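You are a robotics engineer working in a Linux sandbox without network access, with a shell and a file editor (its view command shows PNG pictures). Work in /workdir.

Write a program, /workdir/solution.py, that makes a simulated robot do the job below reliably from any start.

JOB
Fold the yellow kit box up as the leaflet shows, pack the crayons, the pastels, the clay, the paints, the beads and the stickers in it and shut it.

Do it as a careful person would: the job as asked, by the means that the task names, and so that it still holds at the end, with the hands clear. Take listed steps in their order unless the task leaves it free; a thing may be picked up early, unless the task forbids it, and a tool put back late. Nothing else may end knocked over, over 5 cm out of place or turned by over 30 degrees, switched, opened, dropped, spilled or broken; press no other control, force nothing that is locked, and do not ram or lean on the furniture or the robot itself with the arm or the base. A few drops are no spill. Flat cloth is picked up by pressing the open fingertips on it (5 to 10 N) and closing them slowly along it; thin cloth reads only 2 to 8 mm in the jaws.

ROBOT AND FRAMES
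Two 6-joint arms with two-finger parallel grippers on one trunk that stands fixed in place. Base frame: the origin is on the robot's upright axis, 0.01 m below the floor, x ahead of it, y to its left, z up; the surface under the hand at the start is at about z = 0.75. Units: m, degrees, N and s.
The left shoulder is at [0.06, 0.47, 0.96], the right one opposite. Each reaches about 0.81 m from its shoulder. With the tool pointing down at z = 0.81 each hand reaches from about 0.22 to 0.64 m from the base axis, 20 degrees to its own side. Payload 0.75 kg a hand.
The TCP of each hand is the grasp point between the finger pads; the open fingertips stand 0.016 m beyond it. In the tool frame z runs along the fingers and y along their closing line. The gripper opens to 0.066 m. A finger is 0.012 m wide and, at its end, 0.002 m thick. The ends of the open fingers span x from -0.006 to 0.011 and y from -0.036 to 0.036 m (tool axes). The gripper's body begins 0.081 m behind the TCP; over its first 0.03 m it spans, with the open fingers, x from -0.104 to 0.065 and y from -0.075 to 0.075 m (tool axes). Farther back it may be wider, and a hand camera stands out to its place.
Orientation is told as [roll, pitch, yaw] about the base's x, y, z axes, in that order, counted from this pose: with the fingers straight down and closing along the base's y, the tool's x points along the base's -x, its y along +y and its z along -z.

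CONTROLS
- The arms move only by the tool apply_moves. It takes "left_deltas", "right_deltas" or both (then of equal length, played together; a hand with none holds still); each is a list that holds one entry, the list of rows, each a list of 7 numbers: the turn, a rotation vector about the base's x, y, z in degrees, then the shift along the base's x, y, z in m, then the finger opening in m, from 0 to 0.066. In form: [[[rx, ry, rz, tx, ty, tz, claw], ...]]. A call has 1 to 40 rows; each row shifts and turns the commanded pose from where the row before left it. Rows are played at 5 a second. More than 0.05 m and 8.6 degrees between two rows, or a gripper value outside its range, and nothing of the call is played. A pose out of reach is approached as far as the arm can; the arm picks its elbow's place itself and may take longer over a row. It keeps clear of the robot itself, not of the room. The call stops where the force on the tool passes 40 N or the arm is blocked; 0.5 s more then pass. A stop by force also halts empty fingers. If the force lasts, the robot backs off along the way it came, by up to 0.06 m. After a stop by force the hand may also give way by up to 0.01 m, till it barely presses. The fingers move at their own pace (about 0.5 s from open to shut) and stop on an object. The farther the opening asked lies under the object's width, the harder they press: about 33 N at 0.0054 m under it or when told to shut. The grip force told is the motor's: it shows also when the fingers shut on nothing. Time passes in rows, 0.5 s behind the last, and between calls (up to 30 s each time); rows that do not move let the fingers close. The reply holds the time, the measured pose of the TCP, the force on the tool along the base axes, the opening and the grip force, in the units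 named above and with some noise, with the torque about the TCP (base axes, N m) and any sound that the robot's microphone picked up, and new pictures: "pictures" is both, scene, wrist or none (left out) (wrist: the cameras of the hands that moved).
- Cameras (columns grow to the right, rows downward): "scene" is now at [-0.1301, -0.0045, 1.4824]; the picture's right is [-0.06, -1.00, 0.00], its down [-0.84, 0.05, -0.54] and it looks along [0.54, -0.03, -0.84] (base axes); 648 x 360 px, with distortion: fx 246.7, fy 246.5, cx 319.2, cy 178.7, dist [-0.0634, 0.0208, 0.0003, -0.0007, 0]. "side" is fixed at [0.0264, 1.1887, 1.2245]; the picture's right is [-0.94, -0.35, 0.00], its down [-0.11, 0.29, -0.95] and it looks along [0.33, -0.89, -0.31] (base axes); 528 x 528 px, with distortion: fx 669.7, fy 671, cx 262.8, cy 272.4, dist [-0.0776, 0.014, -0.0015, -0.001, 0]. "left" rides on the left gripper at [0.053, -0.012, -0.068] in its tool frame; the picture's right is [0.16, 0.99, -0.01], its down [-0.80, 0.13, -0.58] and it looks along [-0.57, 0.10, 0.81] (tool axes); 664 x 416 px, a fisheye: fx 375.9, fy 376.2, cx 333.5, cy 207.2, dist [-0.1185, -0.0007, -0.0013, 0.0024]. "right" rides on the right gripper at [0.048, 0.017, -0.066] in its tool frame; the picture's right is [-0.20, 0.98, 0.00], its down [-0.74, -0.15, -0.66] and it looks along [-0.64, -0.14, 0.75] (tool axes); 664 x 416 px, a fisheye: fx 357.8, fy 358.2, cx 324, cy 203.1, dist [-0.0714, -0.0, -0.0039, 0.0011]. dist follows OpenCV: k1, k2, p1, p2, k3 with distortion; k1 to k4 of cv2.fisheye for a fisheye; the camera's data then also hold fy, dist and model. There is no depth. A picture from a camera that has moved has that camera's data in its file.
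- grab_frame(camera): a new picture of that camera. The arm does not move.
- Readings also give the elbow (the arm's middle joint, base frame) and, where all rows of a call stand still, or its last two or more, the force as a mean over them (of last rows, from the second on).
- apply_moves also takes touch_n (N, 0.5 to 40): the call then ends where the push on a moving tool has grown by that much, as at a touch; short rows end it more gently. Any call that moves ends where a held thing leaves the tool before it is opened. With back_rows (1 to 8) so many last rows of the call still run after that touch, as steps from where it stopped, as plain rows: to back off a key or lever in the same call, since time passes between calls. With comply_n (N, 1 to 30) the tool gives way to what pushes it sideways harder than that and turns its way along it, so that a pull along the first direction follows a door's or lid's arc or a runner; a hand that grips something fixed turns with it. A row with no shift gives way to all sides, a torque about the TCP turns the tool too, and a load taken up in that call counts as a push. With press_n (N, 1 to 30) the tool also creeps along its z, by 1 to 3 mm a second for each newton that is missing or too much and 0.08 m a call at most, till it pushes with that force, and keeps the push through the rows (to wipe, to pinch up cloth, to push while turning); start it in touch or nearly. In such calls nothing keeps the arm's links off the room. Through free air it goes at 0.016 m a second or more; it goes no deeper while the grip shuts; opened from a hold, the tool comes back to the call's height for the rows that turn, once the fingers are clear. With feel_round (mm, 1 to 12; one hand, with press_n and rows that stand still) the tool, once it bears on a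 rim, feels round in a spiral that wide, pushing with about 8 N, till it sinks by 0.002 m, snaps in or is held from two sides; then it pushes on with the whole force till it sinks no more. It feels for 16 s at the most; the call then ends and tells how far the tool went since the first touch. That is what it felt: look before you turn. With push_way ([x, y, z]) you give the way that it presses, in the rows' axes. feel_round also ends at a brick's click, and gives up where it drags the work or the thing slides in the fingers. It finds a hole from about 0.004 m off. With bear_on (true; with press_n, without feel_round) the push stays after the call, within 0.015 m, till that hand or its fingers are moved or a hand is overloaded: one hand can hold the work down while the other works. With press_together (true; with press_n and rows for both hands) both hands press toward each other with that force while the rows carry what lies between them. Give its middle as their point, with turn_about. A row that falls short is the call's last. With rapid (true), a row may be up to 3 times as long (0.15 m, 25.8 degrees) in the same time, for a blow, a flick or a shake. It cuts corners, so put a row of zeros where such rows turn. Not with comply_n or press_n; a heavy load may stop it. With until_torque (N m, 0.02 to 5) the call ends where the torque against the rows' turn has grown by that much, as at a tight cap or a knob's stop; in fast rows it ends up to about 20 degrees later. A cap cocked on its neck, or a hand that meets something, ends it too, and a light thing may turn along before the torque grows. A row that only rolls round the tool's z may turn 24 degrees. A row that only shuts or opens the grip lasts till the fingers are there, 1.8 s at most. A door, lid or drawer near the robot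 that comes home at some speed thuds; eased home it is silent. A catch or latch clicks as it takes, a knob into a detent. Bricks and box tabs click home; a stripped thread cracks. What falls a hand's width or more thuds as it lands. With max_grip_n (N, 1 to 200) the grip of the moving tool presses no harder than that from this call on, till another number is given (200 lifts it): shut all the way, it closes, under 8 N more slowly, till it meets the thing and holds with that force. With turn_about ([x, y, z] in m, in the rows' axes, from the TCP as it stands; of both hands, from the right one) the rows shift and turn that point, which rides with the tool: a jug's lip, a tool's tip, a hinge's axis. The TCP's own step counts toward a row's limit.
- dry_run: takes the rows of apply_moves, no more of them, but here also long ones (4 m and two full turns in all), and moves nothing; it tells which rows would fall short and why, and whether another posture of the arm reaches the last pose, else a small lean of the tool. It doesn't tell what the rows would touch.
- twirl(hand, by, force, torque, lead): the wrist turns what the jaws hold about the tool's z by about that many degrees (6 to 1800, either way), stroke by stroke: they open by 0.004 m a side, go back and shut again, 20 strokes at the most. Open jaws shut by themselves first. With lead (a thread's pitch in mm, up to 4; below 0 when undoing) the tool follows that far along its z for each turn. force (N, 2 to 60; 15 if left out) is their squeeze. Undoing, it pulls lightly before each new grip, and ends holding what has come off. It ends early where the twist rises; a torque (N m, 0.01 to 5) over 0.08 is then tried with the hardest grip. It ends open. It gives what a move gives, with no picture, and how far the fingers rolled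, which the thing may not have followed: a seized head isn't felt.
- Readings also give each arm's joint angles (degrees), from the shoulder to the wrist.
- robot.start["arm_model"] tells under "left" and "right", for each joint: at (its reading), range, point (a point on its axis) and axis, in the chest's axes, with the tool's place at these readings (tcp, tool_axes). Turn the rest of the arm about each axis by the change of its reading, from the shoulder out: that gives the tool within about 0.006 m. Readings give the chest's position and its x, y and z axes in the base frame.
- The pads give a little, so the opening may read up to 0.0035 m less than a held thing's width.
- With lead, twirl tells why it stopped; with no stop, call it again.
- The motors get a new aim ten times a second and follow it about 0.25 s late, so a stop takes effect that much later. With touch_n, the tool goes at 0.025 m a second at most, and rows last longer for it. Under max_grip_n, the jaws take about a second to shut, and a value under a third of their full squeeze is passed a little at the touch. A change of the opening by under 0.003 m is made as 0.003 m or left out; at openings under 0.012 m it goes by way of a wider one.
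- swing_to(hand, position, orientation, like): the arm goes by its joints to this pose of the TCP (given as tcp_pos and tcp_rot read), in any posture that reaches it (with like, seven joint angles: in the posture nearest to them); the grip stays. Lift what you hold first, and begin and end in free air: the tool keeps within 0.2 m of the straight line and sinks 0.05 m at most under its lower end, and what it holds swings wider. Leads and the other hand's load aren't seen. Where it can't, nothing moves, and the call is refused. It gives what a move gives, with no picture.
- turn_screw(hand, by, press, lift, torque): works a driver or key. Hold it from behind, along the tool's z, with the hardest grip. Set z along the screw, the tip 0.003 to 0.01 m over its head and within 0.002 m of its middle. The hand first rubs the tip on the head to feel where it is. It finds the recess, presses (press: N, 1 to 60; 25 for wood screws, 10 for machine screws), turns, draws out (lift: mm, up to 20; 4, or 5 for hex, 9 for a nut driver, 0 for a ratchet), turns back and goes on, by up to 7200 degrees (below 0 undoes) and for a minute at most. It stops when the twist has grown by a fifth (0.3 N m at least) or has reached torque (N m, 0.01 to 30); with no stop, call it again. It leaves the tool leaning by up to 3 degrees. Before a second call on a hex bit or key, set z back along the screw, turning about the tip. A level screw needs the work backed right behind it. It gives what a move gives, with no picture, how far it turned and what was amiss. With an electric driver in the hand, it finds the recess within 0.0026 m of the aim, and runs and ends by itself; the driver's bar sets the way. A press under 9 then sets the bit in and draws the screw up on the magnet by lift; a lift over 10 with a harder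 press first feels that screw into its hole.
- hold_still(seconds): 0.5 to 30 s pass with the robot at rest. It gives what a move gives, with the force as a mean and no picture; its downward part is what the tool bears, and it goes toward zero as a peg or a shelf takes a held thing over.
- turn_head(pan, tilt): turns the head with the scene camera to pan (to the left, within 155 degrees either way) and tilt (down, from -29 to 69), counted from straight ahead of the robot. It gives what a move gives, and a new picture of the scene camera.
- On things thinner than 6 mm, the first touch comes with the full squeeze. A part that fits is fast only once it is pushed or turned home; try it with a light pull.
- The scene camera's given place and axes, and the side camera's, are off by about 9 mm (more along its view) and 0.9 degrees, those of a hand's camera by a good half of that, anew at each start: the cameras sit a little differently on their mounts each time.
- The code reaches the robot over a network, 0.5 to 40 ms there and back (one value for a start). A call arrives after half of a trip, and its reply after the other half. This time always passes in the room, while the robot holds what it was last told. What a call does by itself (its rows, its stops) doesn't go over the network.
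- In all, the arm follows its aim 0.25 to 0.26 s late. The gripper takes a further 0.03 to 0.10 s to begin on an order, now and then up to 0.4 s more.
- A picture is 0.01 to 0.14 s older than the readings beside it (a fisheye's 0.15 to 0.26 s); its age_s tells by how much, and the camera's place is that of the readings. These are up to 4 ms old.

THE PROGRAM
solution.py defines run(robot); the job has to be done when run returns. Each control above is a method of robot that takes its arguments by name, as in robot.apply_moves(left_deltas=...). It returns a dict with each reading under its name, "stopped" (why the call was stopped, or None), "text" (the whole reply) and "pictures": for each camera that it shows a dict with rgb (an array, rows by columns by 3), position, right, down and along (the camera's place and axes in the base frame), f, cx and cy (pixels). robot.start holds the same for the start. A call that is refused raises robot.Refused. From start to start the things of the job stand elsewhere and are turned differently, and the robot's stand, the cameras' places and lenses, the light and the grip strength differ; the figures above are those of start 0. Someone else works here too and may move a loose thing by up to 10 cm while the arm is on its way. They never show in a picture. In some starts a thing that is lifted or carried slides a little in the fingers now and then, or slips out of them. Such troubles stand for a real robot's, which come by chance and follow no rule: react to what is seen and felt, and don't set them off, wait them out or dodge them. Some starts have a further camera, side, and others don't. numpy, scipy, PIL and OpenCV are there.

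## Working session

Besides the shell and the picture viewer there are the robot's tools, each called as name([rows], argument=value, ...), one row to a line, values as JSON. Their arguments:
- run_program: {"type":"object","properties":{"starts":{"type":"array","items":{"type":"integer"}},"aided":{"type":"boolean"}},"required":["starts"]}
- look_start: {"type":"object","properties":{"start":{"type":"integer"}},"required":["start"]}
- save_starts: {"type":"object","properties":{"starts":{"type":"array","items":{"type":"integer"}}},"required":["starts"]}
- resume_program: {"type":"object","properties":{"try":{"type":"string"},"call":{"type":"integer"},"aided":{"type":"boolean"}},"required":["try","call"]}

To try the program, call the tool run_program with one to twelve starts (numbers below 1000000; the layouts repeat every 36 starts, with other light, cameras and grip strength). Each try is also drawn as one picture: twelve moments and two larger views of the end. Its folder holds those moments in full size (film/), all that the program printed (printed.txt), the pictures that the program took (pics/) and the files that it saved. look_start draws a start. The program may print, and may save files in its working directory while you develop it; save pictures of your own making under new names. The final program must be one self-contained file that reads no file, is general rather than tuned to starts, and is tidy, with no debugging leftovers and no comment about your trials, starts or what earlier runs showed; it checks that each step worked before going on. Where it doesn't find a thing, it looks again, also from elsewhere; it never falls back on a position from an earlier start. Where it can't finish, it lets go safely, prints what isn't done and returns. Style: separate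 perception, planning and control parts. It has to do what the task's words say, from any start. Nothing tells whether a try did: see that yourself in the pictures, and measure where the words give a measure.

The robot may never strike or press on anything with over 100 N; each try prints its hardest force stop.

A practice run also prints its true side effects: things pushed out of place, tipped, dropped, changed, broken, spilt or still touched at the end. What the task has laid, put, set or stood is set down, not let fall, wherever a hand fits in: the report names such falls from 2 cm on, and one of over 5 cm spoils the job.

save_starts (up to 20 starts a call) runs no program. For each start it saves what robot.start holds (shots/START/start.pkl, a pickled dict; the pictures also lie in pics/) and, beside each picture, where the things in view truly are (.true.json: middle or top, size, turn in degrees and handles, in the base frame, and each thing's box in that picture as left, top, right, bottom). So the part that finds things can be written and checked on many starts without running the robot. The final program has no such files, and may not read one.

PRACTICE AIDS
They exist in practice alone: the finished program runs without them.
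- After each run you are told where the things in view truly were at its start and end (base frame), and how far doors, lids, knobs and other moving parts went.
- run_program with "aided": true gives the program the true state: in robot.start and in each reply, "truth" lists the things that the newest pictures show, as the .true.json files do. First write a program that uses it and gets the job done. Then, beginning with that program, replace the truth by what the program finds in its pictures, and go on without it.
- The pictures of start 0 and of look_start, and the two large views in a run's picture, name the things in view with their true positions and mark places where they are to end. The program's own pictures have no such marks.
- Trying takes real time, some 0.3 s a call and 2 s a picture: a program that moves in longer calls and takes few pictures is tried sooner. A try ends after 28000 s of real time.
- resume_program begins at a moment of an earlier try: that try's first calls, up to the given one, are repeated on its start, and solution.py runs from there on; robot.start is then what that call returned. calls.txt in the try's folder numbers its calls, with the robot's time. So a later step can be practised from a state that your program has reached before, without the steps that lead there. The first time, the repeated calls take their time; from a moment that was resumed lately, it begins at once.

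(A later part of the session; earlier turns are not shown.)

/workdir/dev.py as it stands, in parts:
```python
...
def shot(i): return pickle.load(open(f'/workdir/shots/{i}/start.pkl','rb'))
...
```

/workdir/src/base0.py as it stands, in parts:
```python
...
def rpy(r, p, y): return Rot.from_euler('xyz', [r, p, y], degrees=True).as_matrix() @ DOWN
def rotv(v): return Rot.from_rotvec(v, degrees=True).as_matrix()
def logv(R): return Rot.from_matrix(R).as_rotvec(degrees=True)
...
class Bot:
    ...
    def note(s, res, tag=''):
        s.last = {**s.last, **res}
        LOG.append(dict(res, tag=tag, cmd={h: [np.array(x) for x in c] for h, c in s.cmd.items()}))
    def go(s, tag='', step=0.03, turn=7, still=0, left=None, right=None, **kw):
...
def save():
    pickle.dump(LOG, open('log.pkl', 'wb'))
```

View /workdir/v/m.png

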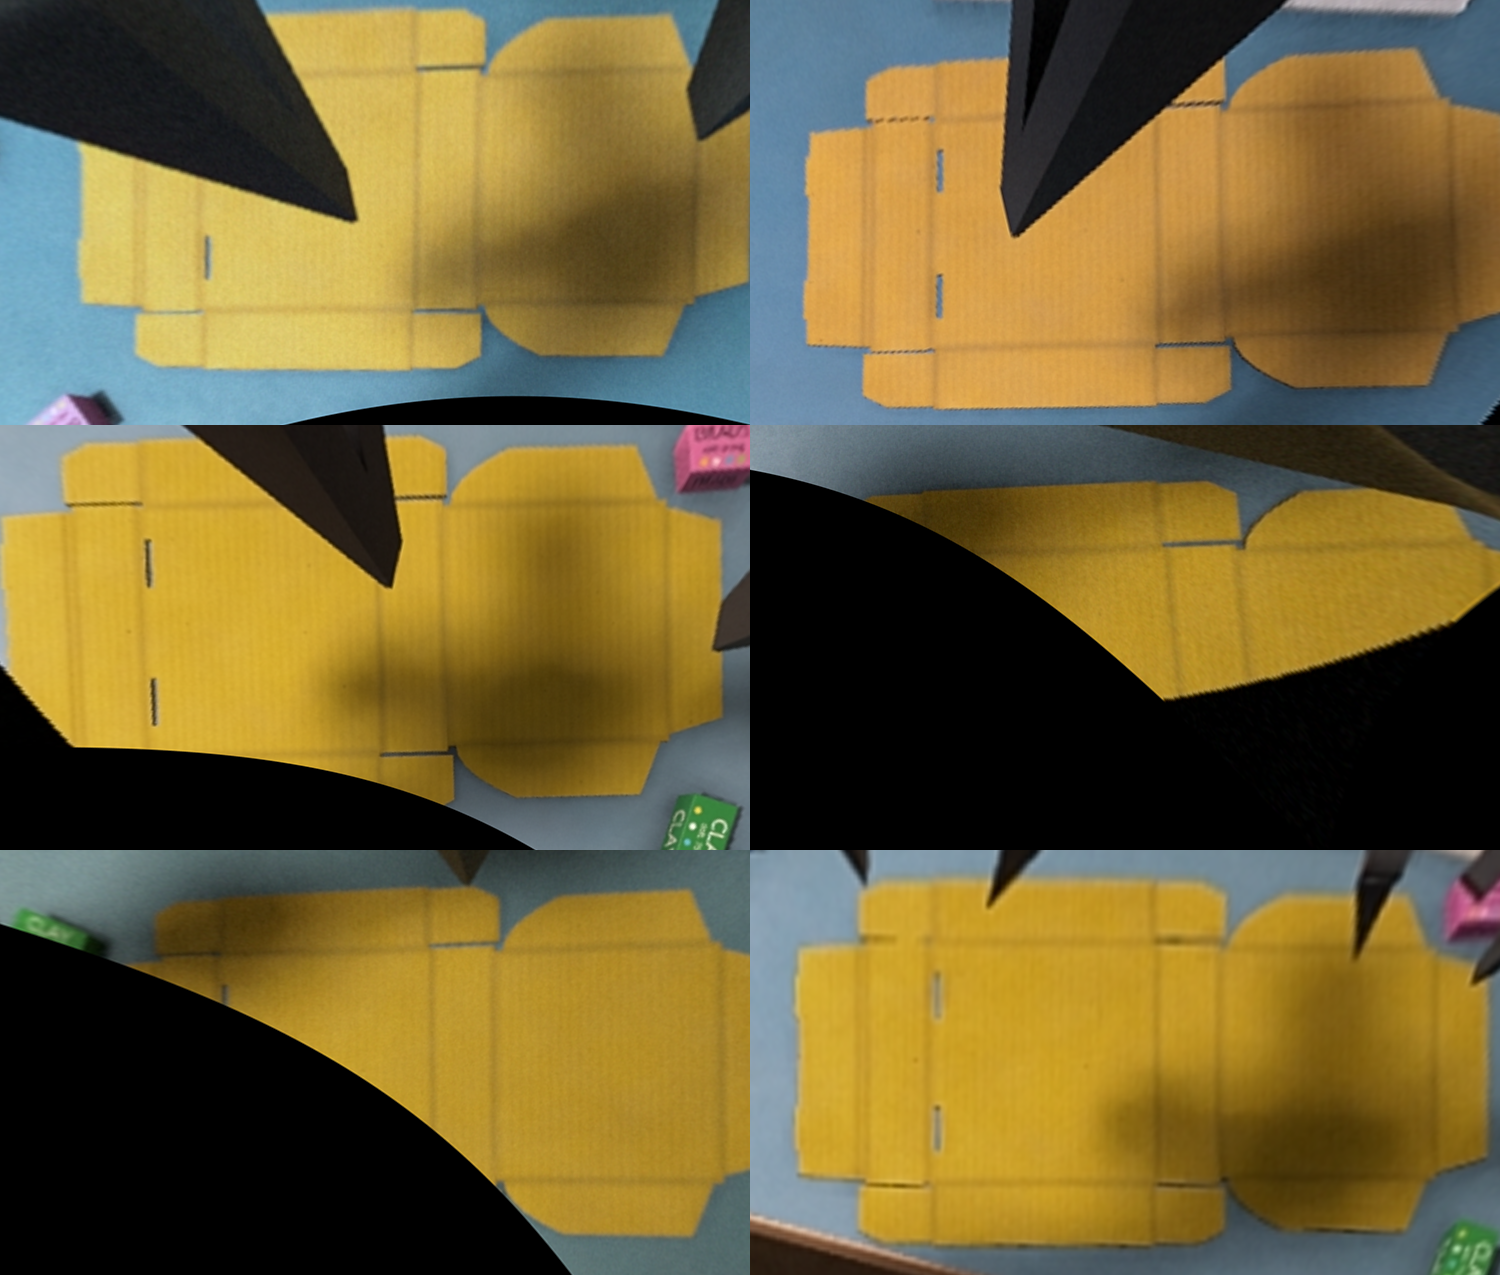

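```bash
cd /workdir; cat > src/kin0.py <<'E'
SIGN = {'left': -1, 'right': 1}
LIMITS = np.radians([[-175, 175], [-104, 70], [2, 178], [-175, 175], [-105, 126], [-175, 175]])
def Rz(a): c, s = np.cos(a), np.sin(a); return np.array([[c, -s, 0], [s, c, 0], [0, 0, 1.]])
def Ry(a): c, s = np.cos(a), np.sin(a); return np.array([[c, 0, s], [0, 1., 0], [-s, 0, c]])
def Rx(a): c, s = np.cos(a), np.sin(a); return np.array([[1., 0, 0], [0, c, -s], [0, s, c]])
UP = np.array([0.05955, 0, 0.3]); FORE = 0.3; TOOL = 0.1997
def shoulder(h): return np.array([0.0600, -0.47 * SIGN[h], 0.9600])
def fk(h, q, full=False):
    R1 = Rz(q[0]); R2 = R1 @ Ry(q[1]); S = shoulder(h); E = S + R2 @ UP; R3 = R2 @ Ry(q[2]); W = E + R3[:, 2] * FORE
    R4 = R3 @ Rz(q[3]); R5 = R4 @ Ry(q[4]); R6 = R5 @ Rz(q[5]); p = W + R6[:, 2] * TOOL
    if full: return p, R6, np.array([S, S, E, W, W, W]), np.array([R1[:, 2], R2[:, 1], R3[:, 1], R4[:, 2], R5[:, 1], R6[:, 2]])
    return p, R6
def wrap(a): return (a + np.pi) % (2 * np.pi) - np.pi
def ik(h, p, R, near=None):
    w = p - R[:, 2] * TOOL - shoulder(h); q1 = np.arctan2(w[1], w[0]); r = np.hypot(w[0], w[1]); d = np.hypot(r, w[2])
    a = np.linalg.norm(UP); off = np.arctan2(UP[0], UP[2]); c = (d * d - a * a - FORE ** 2) / (2 * a * FORE)
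    if abs(c) > 1: return None
    e = np.arccos(c); q2 = np.arctan2(r, w[2]) - np.arctan2(FORE * np.sin(e), a + FORE * c) - off; q3 = e + off
    M = (Rz(q1) @ Ry(q2 + q3)).T @ R
    q5 = np.arccos(np.clip(M[2, 2], -1, 1)); q4 = np.arctan2(M[1, 2], M[0, 2]); q6 = np.arctan2(M[2, 1], -M[2, 0])
    q = np.array([q1, q2, q3, q4, q5, q6])
    if near is None: return q
    alts = [near + wrap(x - near) for x in (q, np.array([q1, q2, q3, q4 + np.pi, -q5, q6 + np.pi]))]
    return min(alts, key=lambda x: np.abs(x - near).sum())
def read_q(h, res):
    j = np.radians(res[h + '_joint angles'])[[0, 1, 3, 4, 5, 6]] * [SIGN[h], 1, 1, SIGN[h], 1, SIGN[h]]
    return j
E
cat > src/e2.py <<'E'
def jmove(b, h, q1, w, tag, **kw):
    q0 = ik(h, *b.cmd[h][:2], near=read_q(h, b.last))
    for n in range(2, 60):
        P = [fk(h, q0 + (q1 - q0) * i / n) for i in range(n + 1)]
        rows = [[*map(float, logv(c[1] @ a[1].T)), *map(float, c[0] - a[0]), w] for a, c in zip(P, P[1:])]
        r = np.array(rows)
        if np.linalg.norm(r[:, :3], axis=1).max() < 8.4 and np.linalg.norm(r[:, 3:6], axis=1).max() < 0.045: break
    rows += [[0] * 6 + [w]] * 3
    b.cmd[h] = [*P[-1], w]
    while len(rows) > 40:
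        b.r.apply_moves(**{h + '_deltas': [rows[:30]]}); rows = rows[30:]
    res = b.r.apply_moves(**{h + '_deltas': [rows]}, **kw); b.note(res, tag)
    if res['stopped']: print(tag, res['stopped'])
def run(robot):
    b = Bot(robot); rng = np.random.default_rng(1)
    box = [t for t in robot.start['truth'] if t['name'] == 'yellow kit box'][0]
    c = np.array(box['centre']); RB = Rz(np.radians(box['yaw']))
    try:
        for h, o in (('left', 'right'), ('right', 'left')):
            jmove(b, o, ik(o, np.array([0.33, -0.47 * SIGN[o], 0.98]), rpy(0, 0, 0)), 0.066, 'park')
            qs = []
            while len(qs) < 28:
                tilt = rng.uniform(0, 50); az = rng.uniform(-np.pi, np.pi)
                R = rotv(tilt * np.array([np.cos(az), np.sin(az), 0])) @ rpy(0, 0, rng.uniform(-180, 180))
                look = R @ np.array([-0.3, 0, 0.95])
                if look[2] > -0.65: continue
                aim = c + RB @ [rng.uniform(-.04, .04), rng.uniform(-.08, .22), 0]
                p = aim - look * rng.uniform(0.2, 0.3) - R @ [0.05, 0, -0.067]
                q = ik(h, p, R)
                if q is None or (q < LIMITS[:, 0] + .15).any() or (q > LIMITS[:, 1] - .15).any() or q[4] < 0.25 or abs(q[3]) > 1.7: continue
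                W = p - R[:, 2] * TOOL
                if p[2] < c[2] + 0.07 or max(W[0], p[0]) > c[0] + 0.04 or q[2] < 0.4: continue
                qs.append(q)
            cur = read_q(h, b.last)
            k = 0
            while qs:
                i = int(np.argmin([np.abs(q - cur).sum() for q in qs])); cur = qs.pop(i)
                jmove(b, h, cur, [0.066, 0.066, 0.066, 0.0, 0.03][k % 5], 'cal', pictures='wrist'); k += 1
        jmove(b, 'right', ik('right', np.array([0.33, -0.47, 0.98]), rpy(0, 0, 0)), 0.066, 'park', pictures='scene')
    finally:
        save()
E
cat src/base0.py src/kin0.py src/e2.py > solution.py; python3 -c "
exec(open('solution.py').read())
from dev import shot
for i in range(0,36,5):
    s=shot(i)
    for h in SIGN:
        m=s['arm_model'][h]; q=np.radians(m['at'])[[0,1,3,4,5,6]]*[SIGN[h],1,1,SIGN[h],1,SIGN[h]]
        p,R=fk(h,q); print(i,h,(p-s[h+'_tcp_pos'])*1e3,logv(R@rpy(*s[h+'_tcp_rot']).T),np.abs(ik(h,p,R)-q).max()<1e-9,m['point'][1])
"
```

```text
0 left [ 0.054   0.022  -0.0588] [ 0.0107  0.0025 -0.0048] True [0.06, 0.47, 0.0]
0 right [ 0.0924 -0.0473  0.1584] [ 0.0414  0.0378 -0.0035] True [0.06, -0.47, 0.0]
5 left [-0.0561  0.0125  0.2007] [ 0.001   0.0394 -0.0766] True [0.06, 0.47, 0.0]
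5 right [-0.0975  0.0926 -0.0568] [0.0213 0.0627 0.046 ] True [0.06, -0.47, 0.0]
10 left [-0.227  -0.1637  0.0774] [ 0.0037  0.0681 -0.0012] True [0.06, 0.47, 0.0]
10 right [ 0.1882 -0.1735 -0.0337] [0.0332 0.0939 0.0691] True [0.06, -0.47, 0.0]
15 left [-0.0441 -0.027  -0.1627] [ 0.0092  0.0761 -0.0865] True [0.06, 0.47, 0.0]
15 right [-0.1408 -0.0038 -0.2281] [0.0306 0.0031 0.0194] True [0.06, -0.47, 0.0]
20 left [-0.0065  0.114  -0.0002] [ 0.0377  0.0135 -0.0427] True [0.06, 0.47, 0.0]
20 right [-0.0951 -0.0309  0.1678] [0.0406 0.0394 0.05  ] True [0.06, -0.47, 0.0]
25 left [-0.0918  0.0444 -0.1189] [ 0.0481  0.0516 -0.0172] True [0.06, 0.47, 0.0]
25 right [-0.2391  0.0225  0.0164] [0.0205 0.0271 0.0128] True [0.06, -0.47, 0.0]
30 left [ 0.0296 -0.1201  0.2305] [ 0.0426  0.088  -0.006 ] True [0.06, 0.47, 0.0]
30 right [-0.1499 -0.2569  0.0044] [0.0125 0.0361 0.0269] True [0.06, -0.47, 0.0]
35 left [-0.3258 -0.1361  0.0252] [-0.0115  0.0194 -0.066 ] True [0.06, 0.47, 0.0]
35 right [-0.2697  0.154   0.0137] [-0.0398  0.0038  0.0839] True [0.06, -0.47, 0.0]
```

run_program(starts=[0,1], aided=true)

```text
start 0: the program ran to its end; ended at 148 s after 59 calls; force stops 0; side effects: none; picture: runs/004_start0/film.png
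truly, at the start (base frame, m): yellow kit box middle [0.501, 0.004, 0.751], turned 168.0 degrees; crayons middle [0.517, 0.389, 0.759], turned -29.0 degrees; yellow kit box inside top [0.501, 0.002, 0.753], turned 168.0 degrees; pastels middle [0.38, -0.4, 0.759], turned -83.0 degrees; clay middle [0.572, -0.48, 0.761], turned 84.0 degrees; paints middle [0.473, -0.439, 0.758], turned 89.0 degrees; beads middle [0.35, 0.239, 0.761], turned 116.0 degrees; stickers middle [0.608, 0.299, 0.758], turned -93.0 degrees; yellow kit box right front ear middle [0.407, 0.144, 0.751], turned to -0.0 degrees (shut 90.0, open 0.0); yellow kit box right side middle [0.382, 0.029, 0.751], turned to 0.0 degrees (shut 90.0, open 0.0); yellow kit box right lid wing middle [0.344, -0.199, 0.751], turned to 0.0 degrees (shut 90.0, open 0.0); yellow kit box right back ear middle [0.358, -0.085, 0.751], turned to 0.0 degrees (shut 90.0, open 0.0); yellow kit box lid middle [0.453, -0.22, 0.751], turned to 0.0 degrees (shut 90.0, open 0.0); yellow kit box back wall middle [0.477, -0.111, 0.751], turned to -0.0 degrees (shut 90.0, open 0.0); yellow kit box front wall middle [0.526, 0.118, 0.751], turned to -0.0 degrees (shut 90.0, open 0.0); yellow kit box wall top middle [0.532, 0.145, 0.751], turned to -0.0 degrees (shut 90.0, open 0.0)
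truly, at the end (base frame, m): yellow kit box middle [0.501, 0.004, 0.751], turned 168.0 degrees; crayons middle [0.517, 0.389, 0.759], turned -29.0 degrees; yellow kit box inside top [0.501, 0.002, 0.753], turned 168.0 degrees; pastels middle [0.38, -0.4, 0.759], turned -83.0 degrees; clay middle [0.572, -0.48, 0.761], turned 84.0 degrees; paints middle [0.473, -0.439, 0.758], turned 89.0 degrees; beads middle [0.35, 0.239, 0.761], turned 116.0 degrees; stickers middle [0.608, 0.299, 0.758], turned -93.0 degrees; yellow kit box lid flap middle [0.431, -0.324, 0.751], turned to 0.0 degrees (shut 90.0, open 0.0); yellow kit box right lid wing middle [0.344, -0.199, 0.751], turned to 0.0 degrees (shut 90.0, open 0.0); yellow kit box lid middle [0.453, -0.22, 0.751], turned to 0.0 degrees (shut 90.0, open 0.0); yellow kit box left lid wing middle [0.562, -0.246, 0.751], turned to 0.0 degrees (shut 90.0, open 0.0); yellow kit box right front ear middle [0.407, 0.144, 0.751], turned to -0.0 degrees (shut 90.0, open 0.0); yellow kit box inner wall middle [0.538, 0.173, 0.751], turned to 0.0 degrees (shut 90.0, open 0.0); yellow kit box right back ear middle [0.358, -0.085, 0.751], turned to 0.0 degrees (shut 90.0, open 0.0); yellow kit box wall top middle [0.532, 0.145, 0.751], turned to -0.0 degrees (shut 90.0, open 0.0)
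truly, parts that move: yellow kit box right front ear turns from 90 (shut) to 0 (open) degrees: -0 at the start, -0 to -0 on the way, -0 at the end; yellow kit box right side turns from 90 (shut) to 0 (open) degrees: 0 at the start, 0 to 0 on the way, 0 at the end; yellow kit box right lid wing turns from 90 (shut) to 0 (open) degrees: 0 at the start, 0 to 0 on the way, 0 at the end; yellow kit box right back ear turns from 90 (shut) to 0 (open) degrees: 0 at the start, 0 to 0 on the way, 0 at the end; yellow kit box lid turns from 90 (shut) to 0 (open) degrees: 0 at the start, 0 to 0 on the way, 0 at the end; yellow kit box back wall turns from 90 (shut) to 0 (open) degrees: -0 at the start, -0 to -0 on the way, -0 at the end; yellow kit box front wall turns from 90 (shut) to 0 (open) degrees: -0 at the start, -0 to -0 on the way, -0 at the end; yellow kit box wall top turns from 90 (shut) to 0 (open) degrees: -0 at the start, -0 to -0 on the way, -0 at the end

start 1: the program ran to its end; ended at 147 s after 59 calls; force stops 0; side effects: none; picture: runs/004_start1/film.png
truly, at the start (base frame, m): yellow kit box middle [0.439, 0.0, 0.75], turned -169.0 degrees; crayons middle [0.403, 0.405, 0.757], turned -76.0 degrees; yellow kit box inside top [0.44, -0.002, 0.752], turned -169.0 degrees; pastels middle [0.587, 0.298, 0.758], turned -150.0 degrees; clay middle [0.333, -0.355, 0.76], turned 172.0 degrees; paints middle [0.335, 0.305, 0.758], turned -150.0 degrees; beads middle [0.621, -0.319, 0.759], turned -76.0 degrees; stickers middle [0.584, -0.494, 0.756], turned -10.0 degrees; yellow kit box right back ear middle [0.342, -0.138, 0.75], turned to 0.0 degrees (shut 90.0, open 0.0); yellow kit box right lid wing middle [0.374, -0.249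, 0.75], turned to 0.0 degrees (shut 90.0, open 0.0); yellow kit box back wall middle [0.462, -0.115, 0.75], turned to -0.0 degrees (shut 90.0, open 0.0); yellow kit box lid middle [0.483, -0.225, 0.75], turned to 0.0 degrees (shut 90.0, open 0.0); yellow kit box right front ear middle [0.298, 0.092, 0.75], turned to -0.0 degrees (shut 90.0, open 0.0); yellow kit box front wall middle [0.417, 0.114, 0.75], turned to -0.0 degrees (shut 90.0, open 0.0); yellow kit box wall top middle [0.412, 0.142, 0.75], turned to -0.0 degrees (shut 90.0, open 0.0); yellow kit box inner wall middle [0.407, 0.17, 0.75], turned to 0.0 degrees (shut 90.0, open 0.0)
truly, at the end (base frame, m): yellow kit box middle [0.439, 0.0, 0.75], turned -169.0 degrees; crayons middle [0.403, 0.405, 0.757], turned -76.0 degrees; yellow kit box inside top [0.44, -0.002, 0.752], turned -169.0 degrees; pastels middle [0.587, 0.298, 0.758], turned -150.0 degrees; clay middle [0.333, -0.355, 0.76], turned 172.0 degrees; paints middle [0.335, 0.305, 0.758], turned -150.0 degrees; beads middle [0.621, -0.319, 0.759], turned -76.0 degrees; stickers middle [0.584, -0.494, 0.756], turned -10.0 degrees; yellow kit box right lid wing middle [0.374, -0.249, 0.75], turned to 0.0 degrees (shut 90.0, open 0.0); yellow kit box lid flap middle [0.503, -0.33, 0.75], turned to 0.0 degrees (shut 90.0, open 0.0); yellow kit box lid middle [0.483, -0.225, 0.75], turned to 0.0 degrees (shut 90.0, open 0.0); yellow kit box inner wall middle [0.407, 0.17, 0.75], turned to 0.0 degrees (shut 90.0, open 0.0); yellow kit box right back ear middle [0.342, -0.138, 0.75], turned to 0.0 degrees (shut 90.0, open 0.0); yellow kit box wall top middle [0.412, 0.142, 0.75], turned to -0.0 degrees (shut 90.0, open 0.0); yellow kit box front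 wall middle [0.417, 0.114, 0.75], turned to -0.0 degrees (shut 90.0, open 0.0); yellow kit box left lid wing middle [0.593, -0.207, 0.75], turned to 0.0 degrees (shut 90.0, open 0.0)
truly, parts that move: yellow kit box right back ear turns from 90 (shut) to 0 (open) degrees: 0 at the start, 0 to 0 on the way, 0 at the end; yellow kit box right lid wing turns from 90 (shut) to 0 (open) degrees: 0 at the start, 0 to 0 on the way, 0 at the end; yellow kit box back wall turns from 90 (shut) to 0 (open) degrees: -0 at the start, -0 to -0 on the way, -0 at the end; yellow kit box lid turns from 90 (shut) to 0 (open) degrees: 0 at the start, 0 to 0 on the way, 0 at the end; yellow kit box right front ear turns from 90 (shut) to 0 (open) degrees: -0 at the start, -0 to -0 on the way, -0 at the end; yellow kit box front wall turns from 90 (shut) to 0 (open) degrees: -0 at the start, -0 to -0 on the way, -0 at the end; yellow kit box wall top turns from 90 (shut) to 0 (open) degrees: -0 at the start, -0 to -0 on the way, -0 at the end; yellow kit box inner wall turns from 90 (shut) to 0 (open) degrees: 0 at the start, 0 to 0 on the way, 0 at the end
```

```bash
cd /workdir; ls -l --time-style=full-iso runs/004_start*/log.pkl; cat >> dev.py <<'E'
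exec(open('/workdir/src/base0.py').read()); exec(open('/workdir/src/kin0.py').read())
def load(r): return pickle.load(open(glob.glob(f'/workdir/runs/{r}*/log.pkl')[0],'rb'))
E
python3 -c "
from dev import *
np.set_printoptions(precision=2,suppress=True,linewidth=200,floatmode='fixed',sign=' ')
for r in ['004_start0','004_start1']:
    L=load(r)
    for h in SIGN:
        D=[];E=[];Q=[];F=[]
        for a,e in zip(L,L[1:]):
            if e['tag']=='cal' and h in e['pictures']:
                q0=read_q(h,a); q=ik(h,np.array(e[h+'_tcp_pos']),rpy(*e[h+'_tcp_rot']),read_q(h,e)); qc=ik(h,*e['cmd'][h][:2],q)
                D.append(np.degrees(q-q0));E.append(np.degrees(qc-q));Q.append(q)
                p,R,pts,ax=fk(h,q,True); F.append(np.cross(ax,p-pts)@e[h+'_mean force']+ax@e[h+'_torque'])
        D=np.array(D);E=np.array(E);F=np.array(F)
        if r.endswith('0') and h=='right':
            for d,e,f in zip(D,E,F): print(np.round(d).astype(int),e,f)
        print(r,h)
        for sg in (1,-1):
            print(sg,np.array([E[D[:,j]*sg>3,j].mean() for j in range(6)]),np.array([E[D[:,j]*sg>3,j].std() for j in range(6)]))
        print('kp',np.array([np.polyfit(np.radians(E[:,j]),-F[:,j],1) for j in range(6)]).T)
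"
```

```text
-rw-r--r-- 1 agent agent 50648887 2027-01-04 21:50:22.480473143 +0000 runs/004_start0/log.pkl
-rw-r--r-- 1 agent agent 50648313 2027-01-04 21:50:25.824473284 +0000 runs/004_start1/log.pkl
004_start0 left
1 [-0.27 -0.02  1.03  0.96 -1.05 -0.13] [ 0.31  1.30  1.52  2.04  1.87  1.43]
-1 [ 0.03 -1.75  0.18  0.17 -2.18 -0.98] [ 0.28  1.01  2.58  1.61  1.60  2.25]
kp [[  4.54   6.21  20.05  -0.64 -12.40   0.48]
 [  0.21  -0.31  -0.07  -0.05  -0.24  -0.00]]
[ 41  30 -23 -17 -14 -12] [ 0.80  0.28 -0.11 -1.60 -0.63  1.70] [-0.29  0.47  2.62  0.30  1.74  0.04]
[ -3   8 -19  16   8  -1] [ 0.47  0.26 -0.03 -1.19 -0.93  1.17] [ 0.22  0.55  2.79 -0.00  1.94 -0.01]
[  0  10 -15   2  13  -5] [ 0.67  0.24 -0.23 -1.06 -0.56  0.42] [ 0.14  0.97  3.22 -0.12  2.25 -0.02]
[ 12   5   0 -18  -1 -10] [ 0.38  0.08  0.20 -1.25 -1.11  0.75] [-0.52  0.59  2.71  0.22  2.24  0.05]
[  0  -6   6   3 -16  17] [ 0.36 -1.66  0.75 -1.59 -0.93  1.68] [ 0.76 -0.02 -3.60 -0.04 -2.88 -0.01]
[ 4  1  4 -2 -7 43] [ 0.27  0.71 -0.58 -0.67  0.35  1.04] [-0.03 -1.65 -1.16 -0.06 -0.13  0.03]
[-12   8 -15  28   1  -9] [ 0.18  0.82 -2.20 -0.40  1.16  0.24] [ 0.31  0.95  3.32 -0.24  2.44  0.01]
[ -8   1  -3  -4  29 -24] [ 0.37  0.64 -1.28 -0.93  0.38 -0.01] [ 0.17  0.66  2.31 -0.04  1.78  0.04]
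[  1   5 -14   6  -7 -34] [ 0.42 -0.98  1.66 -0.71 -2.03 -0.07] [ 0.77  0.91  2.78 -0.11  2.80  0.00]
[-17 -12  28   4  -1   3] [ 0.47 -1.83  0.67 -0.79 -0.98  0.09] [-1.13  0.05 -3.49  0.05 -2.92 -0.01]
[ 12   0   0 -18  -3 -21] [ 0.46 -0.40  0.63 -1.11 -1.80  0.60] [ 0.18  0.70  2.93  0.09  2.29  0.01]
[ 27  -8   6 -28   3 -32] [ 0.06 -2.39  2.26 -1.16 -2.42  0.93] [ 1.04  0.31 -2.96 -0.05 -2.78  0.02]
[  5   4   5 -18 -10  -5] [ 0.02 -0.46  2.01 -1.58 -2.51  1.65] [-0.01 -1.56 -0.89 -0.34  0.22  0.00]
[-18  15 -39  27  25 -14] [ 0.16 -2.10  3.89 -0.19 -3.81  0.69] [-1.20  1.69  3.67 -0.08  3.17  0.03]
[ 14  16 -23 -11  -3  52] [ 0.15 -2.84  5.83 -1.56 -4.00  2.37] [-0.48 -0.05  0.85 -0.01  1.63 -0.03]
[  5 -28  66  -7 -15 124] [-0.05 -0.64 -0.78 -0.01  0.28  0.32] [ 1.33  0.63 -2.89 -0.21 -2.44 -0.02]
[  6 -15  16  -1  -5 -19] [ 0.22 -0.29 -0.32 -0.58  0.12  0.72] [ 0.98  0.51 -2.70 -0.35 -1.98  0.03]
[-22   8 -23  31  -2  30] [-0.06  0.36 -0.57  0.52 -0.28  0.17] [-0.27  0.61  3.02 -0.13  2.24 -0.06]
[ -6   9 -18  11   9  23] [-0.43  0.47 -0.80  1.15  0.22 -0.35] [ 0.36  1.16  3.49 -0.17  2.54 -0.05]
[ -6 -20  43   4 -30  -2] [-0.60 -0.79  0.18  1.72 -0.38 -1.92] [-0.20  0.61 -2.39  0.03 -1.65 -0.03]
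[-11   9  -3  47  -7  16] [-0.56  0.56  0.32  3.90 -0.35 -4.04] [ 1.11 -0.47  1.90 -0.48  1.40 -0.13]
[-16 -20  38  25  -5   1] [-0.70  0.67  0.92  5.65  0.66 -6.27] [-0.76  1.02 -1.47  0.24 -0.85 -0.10]
[ 11   5 -32 -49  17 -78] [-0.01  0.99 -1.03  0.24  0.55 -0.84] [ 0.69  0.18  2.19 -0.19  1.26  0.06]
[  1  20 -10  17   5 -12] [-0.07  1.23 -1.67 -0.16  0.99 -0.55] [ 1.20 -0.05  2.18 -0.53  1.40 -0.06]
[ 19 -21  17 -45 -24 -58] [ 0.68 -0.90  0.62 -2.17 -1.51  1.91] [-0.27  0.63 -2.41  0.03 -1.40  0.03]
[  -1   27  -48  -10   49 -134] [-0.38 -1.13  2.21  0.54 -3.04 -0.40] [-0.18  0.99  3.21  0.15  2.26  0.02]
[ 16 -11  25 -13 -26 319] [-0.22 -1.66  0.98  0.80 -1.83 -0.25] [ 0.41  0.23 -3.19 -0.28 -2.22 -0.01]
[  8 -12  31 -39 -27  -3] [-0.28 -0.52 -0.32  0.85 -0.77 -1.09] [ 0.59  1.25 -1.77 -0.15 -1.02  0.06]
004_start0 right
1 [ 0.19 -0.15  0.53  0.86 -0.77  0.11] [ 0.31  1.12  0.92  2.05  1.64  1.70]
-1 [-0.13 -1.00  0.56 -0.69 -0.73  0.52] [ 0.42  0.85  2.19  0.99  0.95  0.79]
kp [[14.48  3.04  7.72  0.68  7.92 -0.84]
 [-0.20 -0.40 -0.57  0.09 -0.35  0.00]]
004_start1 left
1 [-0.03 -0.52  1.03  0.38 -1.67  0.06] [ 0.38  1.75  1.46  1.32  2.13  2.10]
-1 [-0.09 -1.67  1.17 -0.93 -1.79  0.14] [ 0.41  0.95  2.91  2.24  1.64  1.10]
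kp [[-10.13   8.22   7.60  -0.66  -5.72  -0.27]
 [  0.06  -0.47  -0.39  -0.00  -0.29   0.01]]
004_start1 right
1 [ 0.19 -0.47  0.79  0.92 -1.15  0.25] [ 0.30  1.66  0.79  1.71  2.02  1.24]
-1 [-0.21 -1.21  0.84 -0.79 -1.36 -0.33] [ 0.39  0.60  2.72  0.70  1.22  1.83]
kp [[ 0.86  2.83  9.82  1.14 -6.05 -0.77]
 [ 0.04 -0.66 -0.46 -0.04 -0.27  0.01]]
```

```bash
cd /workdir; python3 -c "
from dev import *
np.set_printoptions(precision=1,suppress=True,linewidth=200,floatmode='fixed',sign=' ')
L=load('004_start0');L1=load('004_start1');h='right'
for a,e,e1 in zip(L,L[1:],L1[1:]):
    if e['tag']=='cal' and h in e['pictures']:
        print(np.round((e['cmd'][h][0]-a['cmd'][h][0])*1e3).astype(int),(np.array(e[h+'_tcp_pos'])-e['cmd'][h][0])*1e3,logv(rpy(*e[h+'_tcp_rot'])@e['cmd'][h][1].T),round(e['time_s']-a['time_s'],1),np.degrees(read_q(h,e)).astype(int),[l for l in e['text'].split('\n') if not l.startswith(('left','right','chest','head','time'))])
L=load('003_start0')
np.set_printoptions(precision=2)
for e in L[1:]:
    if 'time_s' in e:
        q=ik(h,np.array(e[h+'_tcp_pos']),rpy(*e[h+'_tcp_rot']),read_q(h,e)); qc=ik(h,*e['cmd'][h][:2],q)
        print(e['tag'],np.degrees(q),np.degrees(qc-q))
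"
```

```text
[ 92 257 -60] [-1.6 -3.9  0.1] [ 0.3  1.4  0.0] 2.7 [ 41  16  97 -15  61 -12] []
[ 27  57  23] [-2.4 -2.2  1.6] [ 0.3  1.2  0.4] 1.7 [ 38  24  78   0  69 -13] []
[  3  18 -13] [-0.6 -3.5  1.2] [ 0.5  1.1 -0.4] 1.5 [ 38  34  64   2  82 -18] []
[-28  38 -41] [-2.6 -2.4  0.8] [-0.0  1.6 -0.2] 2.0 [ 51  39  64 -15  81 -28] []
[ 13  33  39] [ -1.8  -0.4 -13.3] [-1.0  2.2  0.7] 1.9 [ 51  34  69 -12  65 -11] []
[-28  31 -40] [-0.2 -1.2  3.3] [ 0.4  0.2  0.6] 2.1 [ 55  34  73 -14  58  31] []
[ 69  22  19] [-2.1 -3.8 -3.7] [ 0.0  0.3 -0.3] 2.0 [ 43  42  57  14  59  22] []
[ -13 -119  -15] [-2.3 -1.9  0.2] [ 0.6  0.7 -0.6] 1.9 [35 44 54 10 88 -1] []
[ 41  67  39] [-0.3 -2.4 -1.0] [-0.2  1.5  0.1] 2.2 [ 36  48  40  16  81 -36] []
[   4 -170  -20] [ -0.7  -1.7 -11.6] [ 0.1  2.2 -0.3] 1.9 [ 19  36  68  20  79 -33] []
[-20  43 -25] [-2.9 -2.2 -0.1] [ 0.1  1.9 -0.1] 2.1 [ 31  37  68   3  76 -54] []
[-106   89   65] [ -1.8   1.6 -10.0] [-1.8  2.2 -0.5] 2.9 [ 58  29  74 -24  79 -86] []
[ 14  24 -43] [-1.5 -0.0  4.0] [-0.9  1.2 -1.0] 2.0 [ 63  32  79 -42  69 -91] []
[ 89 -37  30] [-0.6 -1.7 -0.1] [-1.3  1.6 -0.5] 2.1 [  45   47   40  -15   94 -105] []
[-28 122 -19] [-4.0 -0.3 -2.2] [-0.6  2.1  0.3] 2.3 [ 58  62  18 -27  91 -53] []
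[-100 -123  -47] [-2.4 -3.5 -8.4] [-1.1  0.7  0.4] 3.8 [ 63  35  83 -33  76  70] []
[-57 -20  41] [-1.1 -2.3 -4.4] [-0.6  0.9  0.2] 1.9 [ 68  19  99 -34  72  51] []
[ 110   30   10] [-1.5 -3.3  0.1] [-0.7 -0.0  0.3] 3.0 [47 28 76 -3 69 80] []
[ 48  14  19] [-2.0 -1.4 -0.5] [-0.9 -0.6  0.2] 2.1 [  40   36   58    7   78  104] []
[-38 -94 -38] [-1.8 -0.5 -6.4] [-1.5  0.5 -0.4] 1.7 [  34   17  101   11   48  102] []
[ 74  29 -11] [-4.3 -0.2  0.7] [-1.8  1.0  0.2] 3.0 [  23   26   97   58   41  118] []
[ -88 -148  -15] [-3.0  1.4  0.7] [-1.4  1.9  0.6] 2.3 [   8    6  135   83   36  119] []
[ 43  68  66] [-2.9 -2.2  1.7] [-0.1 -0.1 -0.9] 4.7 [  19   11  103   34   52   41] []
[ 17  56 -78] [-3.7 -1.9  1.9] [-0.3  0.1 -1.1] 1.8 [ 20  30  94  50  57  29] []
[-63  10  58] [-0.6 -1.7 -5.4] [-0.3  2.0  0.0] 4.1 [ 39   9 110   5  33 -28] []
[ 72   7   1] [-2.2  0.1  1.4] [-1.6  1.2 -0.1] 4.8 [  38   35   62   -4   83 -162] []
[-89  72 -12] [-0.2 -2.5 -9.4] [-2.4  0.7 -0.2] 8.3 [ 54  25  87 -16  57 156] []
[-48 -21 -23] [-1.0 -3.2 -5.1] [-1.0 -0.1 -0.5] 2.6 [ 62  13 118 -56  29 153] []
still [ 51.09  11.57  76.26   0.01  92.94  50.89] [ 0.02  0.07 -0.10 -0.06  0.10 -0.08]
still [ 51.09  11.57  76.26   0.01  92.94  50.89] [ 0.02  0.07 -0.10 -0.06  0.10 -0.08]
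leaf [ 40.71  38.28  51.43 -16.13  71.88  42.92] [ 0.08  0.93 -1.83 -0.70  0.59  0.32]
back [49.08 36.63 67.36 -0.32 76.67 49.06] [-0.16 -0.48 -0.53  0.32  0.35 -0.14]
look [49.07 36.61 67.47 -0.24 76.64 49.03] [-0.15 -0.46 -0.64  0.24  0.38 -0.11]
shut [ 49.08  36.63  67.83   0.06  76.38  48.97] [-0.17 -0.48 -1.00 -0.06  0.64 -0.05]
turn [ 48.61  36.69  66.47   1.19  78.39 -41.34] [ 0.31 -0.54  0.36 -1.19 -1.38  0.26]
open [ 48.61  36.66  66.54   0.97  78.30 -41.39] [ 0.31 -0.50  0.29 -0.97 -1.28  0.31]
away [ 48.61  36.66  66.54   0.97  78.30 -41.39] [ 0.31 -0.50  0.29 -0.97 -1.28  0.31]
over [ 34.66  35.44  88.96   0.54  55.54  34.06] [ 0.03  0.76 -1.29 -0.54  0.59  0.64]
touch [ 34.65  39.22  89.38   0.49  51.25  34.45] [ 0.04  4.04 -1.34 -0.49 -2.55  0.25]
still [ 34.69  39.22  89.39   0.39  51.31  34.55] [ 0.12  0.08 -0.16 -0.39  0.17  0.27]
press [ 34.65  39.20  89.42   0.49  51.23  34.44] [ 0.17  0.46 -0.18 -0.49 -0.13  0.38]
press [ 34.66  39.17  89.48   0.46  50.98  34.47] [ 0.16  0.85 -0.23 -0.46 -0.25  0.34]
press [ 34.64  39.11  89.60   0.49  50.78  34.43] [ 0.18  1.27 -0.35 -0.49 -0.41  0.38]
press [ 34.66  39.14  89.58   0.45  50.56  34.37] [ 0.16  1.61 -0.33 -0.45 -0.55  0.45]
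press [ 34.67  39.22  89.42   0.44  50.28  34.39] [ 0.14  1.90 -0.19 -0.44 -0.63  0.43]
press [ 34.66  39.23  89.39   0.48  50.15  34.35] [ 0.16  2.26 -0.18 -0.48 -0.86  0.47]
up [ 34.66  39.25  89.39   0.48  50.14  34.35] [ 0.16  1.87 -0.16 -0.48 -0.49  0.47]
up [ 34.66  39.22  89.41   0.48  50.14  34.35] [ 0.15  1.53 -0.17 -0.48 -0.13  0.46]
up [ 34.65  39.25  89.35   0.55  50.25  34.39] [ 0.17  1.13 -0.11 -0.55  0.12  0.42]
up [ 34.62  39.24  89.38   0.62  50.32  34.33] [ 0.19  0.78 -0.13 -0.62  0.41  0.49]
up [ 34.63  39.17  89.46   0.56  50.95  34.38] [ 0.19  0.48 -0.22 -0.56  0.15  0.44]
up [ 34.69  39.21  89.34   0.57  51.38  34.43] [ 0.13  0.08 -0.11 -0.57  0.10  0.38]
up [ 34.67  39.26  89.38   0.50  51.58  34.46] [ 0.15 -0.32 -0.17 -0.50  0.27  0.36]
up [ 34.66  39.26  89.36   0.58  52.04  34.40] [ 0.16 -0.67 -0.17 -0.58  0.18  0.42]
up [ 34.66  39.15  89.42   0.51  52.36  34.45] [ 0.15 -0.92 -0.26 -0.51  0.25  0.37]
up [ 34.64  38.85  89.43   0.58  52.74  34.38] [ 0.18 -0.96 -0.31 -0.58  0.24  0.44]
up [ 34.66  33.54  88.18   0.54  59.66  34.47] [ 0.16 -0.97 -0.49 -0.54  0.08  0.35]
```

```bash
cd /workdir; cat > src/e3.py <<'E'
def run(robot):
    b = Bot(robot)
    try:
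        b.go('go', left=([0.42, 0.25, 0.92], rpy(0, 0, 0), 0.066), right=([0.42, -0.25, 0.92], rpy(0, 0, 0), 0.066), still=3)
        Q = {h: ik(h, *b.cmd[h][:2]) for h in SIGN}
        def step(j, d, tag):
            n = max(1, int(np.ceil(abs(d) / 1.25))); kw = {}
            for h in SIGN:
                dq = np.zeros(6); dq[j] = np.radians(d)
                P = [fk(h, Q[h] + dq * i / n) for i in range(n + 1)]; Q[h] = Q[h] + dq; b.cmd[h][:2] = P[-1]
                kw[h + '_deltas'] = [[[*map(float, logv(c[1] @ a[1].T)), *map(float, c[0] - a[0]), 0.066] for a, c in zip(P, P[1:])] + [[0] * 6 + [0.066]] * 2]
            b.note(robot.apply_moves(**kw), tag)
        for j in range(6):
            for d in [4, 4, 0, 0] + [-0.5] * 6 + [-5, -4, 0] + [0.5] * 4 + [2]:
                step(j, d, f'{j} {d:+.1f}')
        b.note(robot.hold_still(seconds=3), 'hold')
    finally:
        save()
E
cat src/base0.py src/kin0.py src/e3.py > solution.py
```

```text
(no output)
```

run_program(starts=[0])

```text
start 0: the program ran to its end; ended at 143 s after 110 calls; force stops 0; side effects: none; picture: runs/005_start0/film.png
truly, at the start (base frame, m): yellow kit box middle [0.501, 0.004, 0.751], turned 168.0 degrees; crayons middle [0.517, 0.389, 0.759], turned -29.0 degrees; yellow kit box inside top [0.501, 0.002, 0.753], turned 168.0 degrees; pastels middle [0.38, -0.4, 0.759], turned -83.0 degrees; clay middle [0.572, -0.48, 0.761], turned 84.0 degrees; paints middle [0.473, -0.439, 0.758], turned 89.0 degrees; beads middle [0.35, 0.239, 0.761], turned 116.0 degrees; stickers middle [0.608, 0.299, 0.758], turned -93.0 degrees; yellow kit box right front ear middle [0.407, 0.144, 0.751], turned to -0.0 degrees (shut 90.0, open 0.0); yellow kit box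 right side middle [0.382, 0.029, 0.751], turned to 0.0 degrees (shut 90.0, open 0.0); yellow kit box right lid wing middle [0.344, -0.199, 0.751], turned to 0.0 degrees (shut 90.0, open 0.0); yellow kit box right back ear middle [0.358, -0.085, 0.751], turned to 0.0 degrees (shut 90.0, open 0.0); yellow kit box lid middle [0.453, -0.22, 0.751], turned to 0.0 degrees (shut 90.0, open 0.0); yellow kit box back wall middle [0.477, -0.111, 0.751], turned to -0.0 degrees (shut 90.0, open 0.0); yellow kit box front wall middle [0.526, 0.118, 0.751], turned to -0.0 degrees (shut 90.0, open 0.0); yellow kit box wall top middle [0.532, 0.145, 0.751], turned to -0.0 degrees (shut 90.0, open 0.0)
truly, at the end (base frame, m): yellow kit box middle [0.501, 0.004, 0.751], turned 168.0 degrees; crayons middle [0.517, 0.389, 0.759], turned -29.0 degrees; yellow kit box inside top [0.501, 0.002, 0.753], turned 168.0 degrees; pastels middle [0.38, -0.4, 0.759], turned -83.0 degrees; clay middle [0.572, -0.48, 0.761], turned 84.0 degrees; paints middle [0.473, -0.439, 0.758], turned 89.0 degrees; beads middle [0.35, 0.239, 0.761], turned 116.0 degrees; stickers middle [0.608, 0.299, 0.758], turned -93.0 degrees; yellow kit box lid middle [0.453, -0.22, 0.751], turned to 0.0 degrees (shut 90.0, open 0.0); yellow kit box lid flap middle [0.431, -0.324, 0.751], turned to 0.0 degrees (shut 90.0, open 0.0); yellow kit box right lid wing middle [0.344, -0.199, 0.751], turned to 0.0 degrees (shut 90.0, open 0.0); yellow kit box right front ear middle [0.407, 0.144, 0.751], turned to -0.0 degrees (shut 90.0, open 0.0); yellow kit box inner wall middle [0.538, 0.173, 0.751], turned to 0.0 degrees (shut 90.0, open 0.0); yellow kit box left lid wing middle [0.562, -0.246, 0.751], turned to 0.0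 degrees (shut 90.0, open 0.0); yellow kit box back wall middle [0.477, -0.111, 0.751], turned to -0.0 degrees (shut 90.0, open 0.0); yellow kit box wall top middle [0.532, 0.145, 0.751], turned to -0.0 degrees (shut 90.0, open 0.0)
truly, parts that move: yellow kit box right front ear turns from 90 (shut) to 0 (open) degrees: -0 at the start, -0 to -0 on the way, -0 at the end; yellow kit box right side turns from 90 (shut) to 0 (open) degrees: 0 at the start, 0 to 0 on the way, 0 at the end; yellow kit box right lid wing turns from 90 (shut) to 0 (open) degrees: 0 at the start, 0 to 0 on the way, 0 at the end; yellow kit box right back ear turns from 90 (shut) to 0 (open) degrees: 0 at the start, 0 to 0 on the way, 0 at the end; yellow kit box lid turns from 90 (shut) to 0 (open) degrees: 0 at the start, 0 to 0 on the way, 0 at the end; yellow kit box back wall turns from 90 (shut) to 0 (open) degrees: -0 at the start, -0 to -0 on the way, -0 at the end; yellow kit box front wall turns from 90 (shut) to 0 (open) degrees: -0 at the start, -0 to -0 on the way, -0 at the end; yellow kit box wall top turns from 90 (shut) to 0 (open) degrees: -0 at the start, -0 to -0 on the way, -0 at the end
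go left t 2.8 rt 2.2 n 8 pos [0.4188 0.2528 0.9213] err [-1.2  2.8  1.3] [-0.3  0.2  0.1] F [5.9, -3.8, 0.4] w 0.0659 None
go right t 2.8 rt 2.2 n 8 pos [ 0.4195 -0.2491  0.925 ] err [-0.5  0.9  5. ] [ 0.8 -0.4 -0.3] F [0.4, 0.3, 3.8] w 0.0659 None
```

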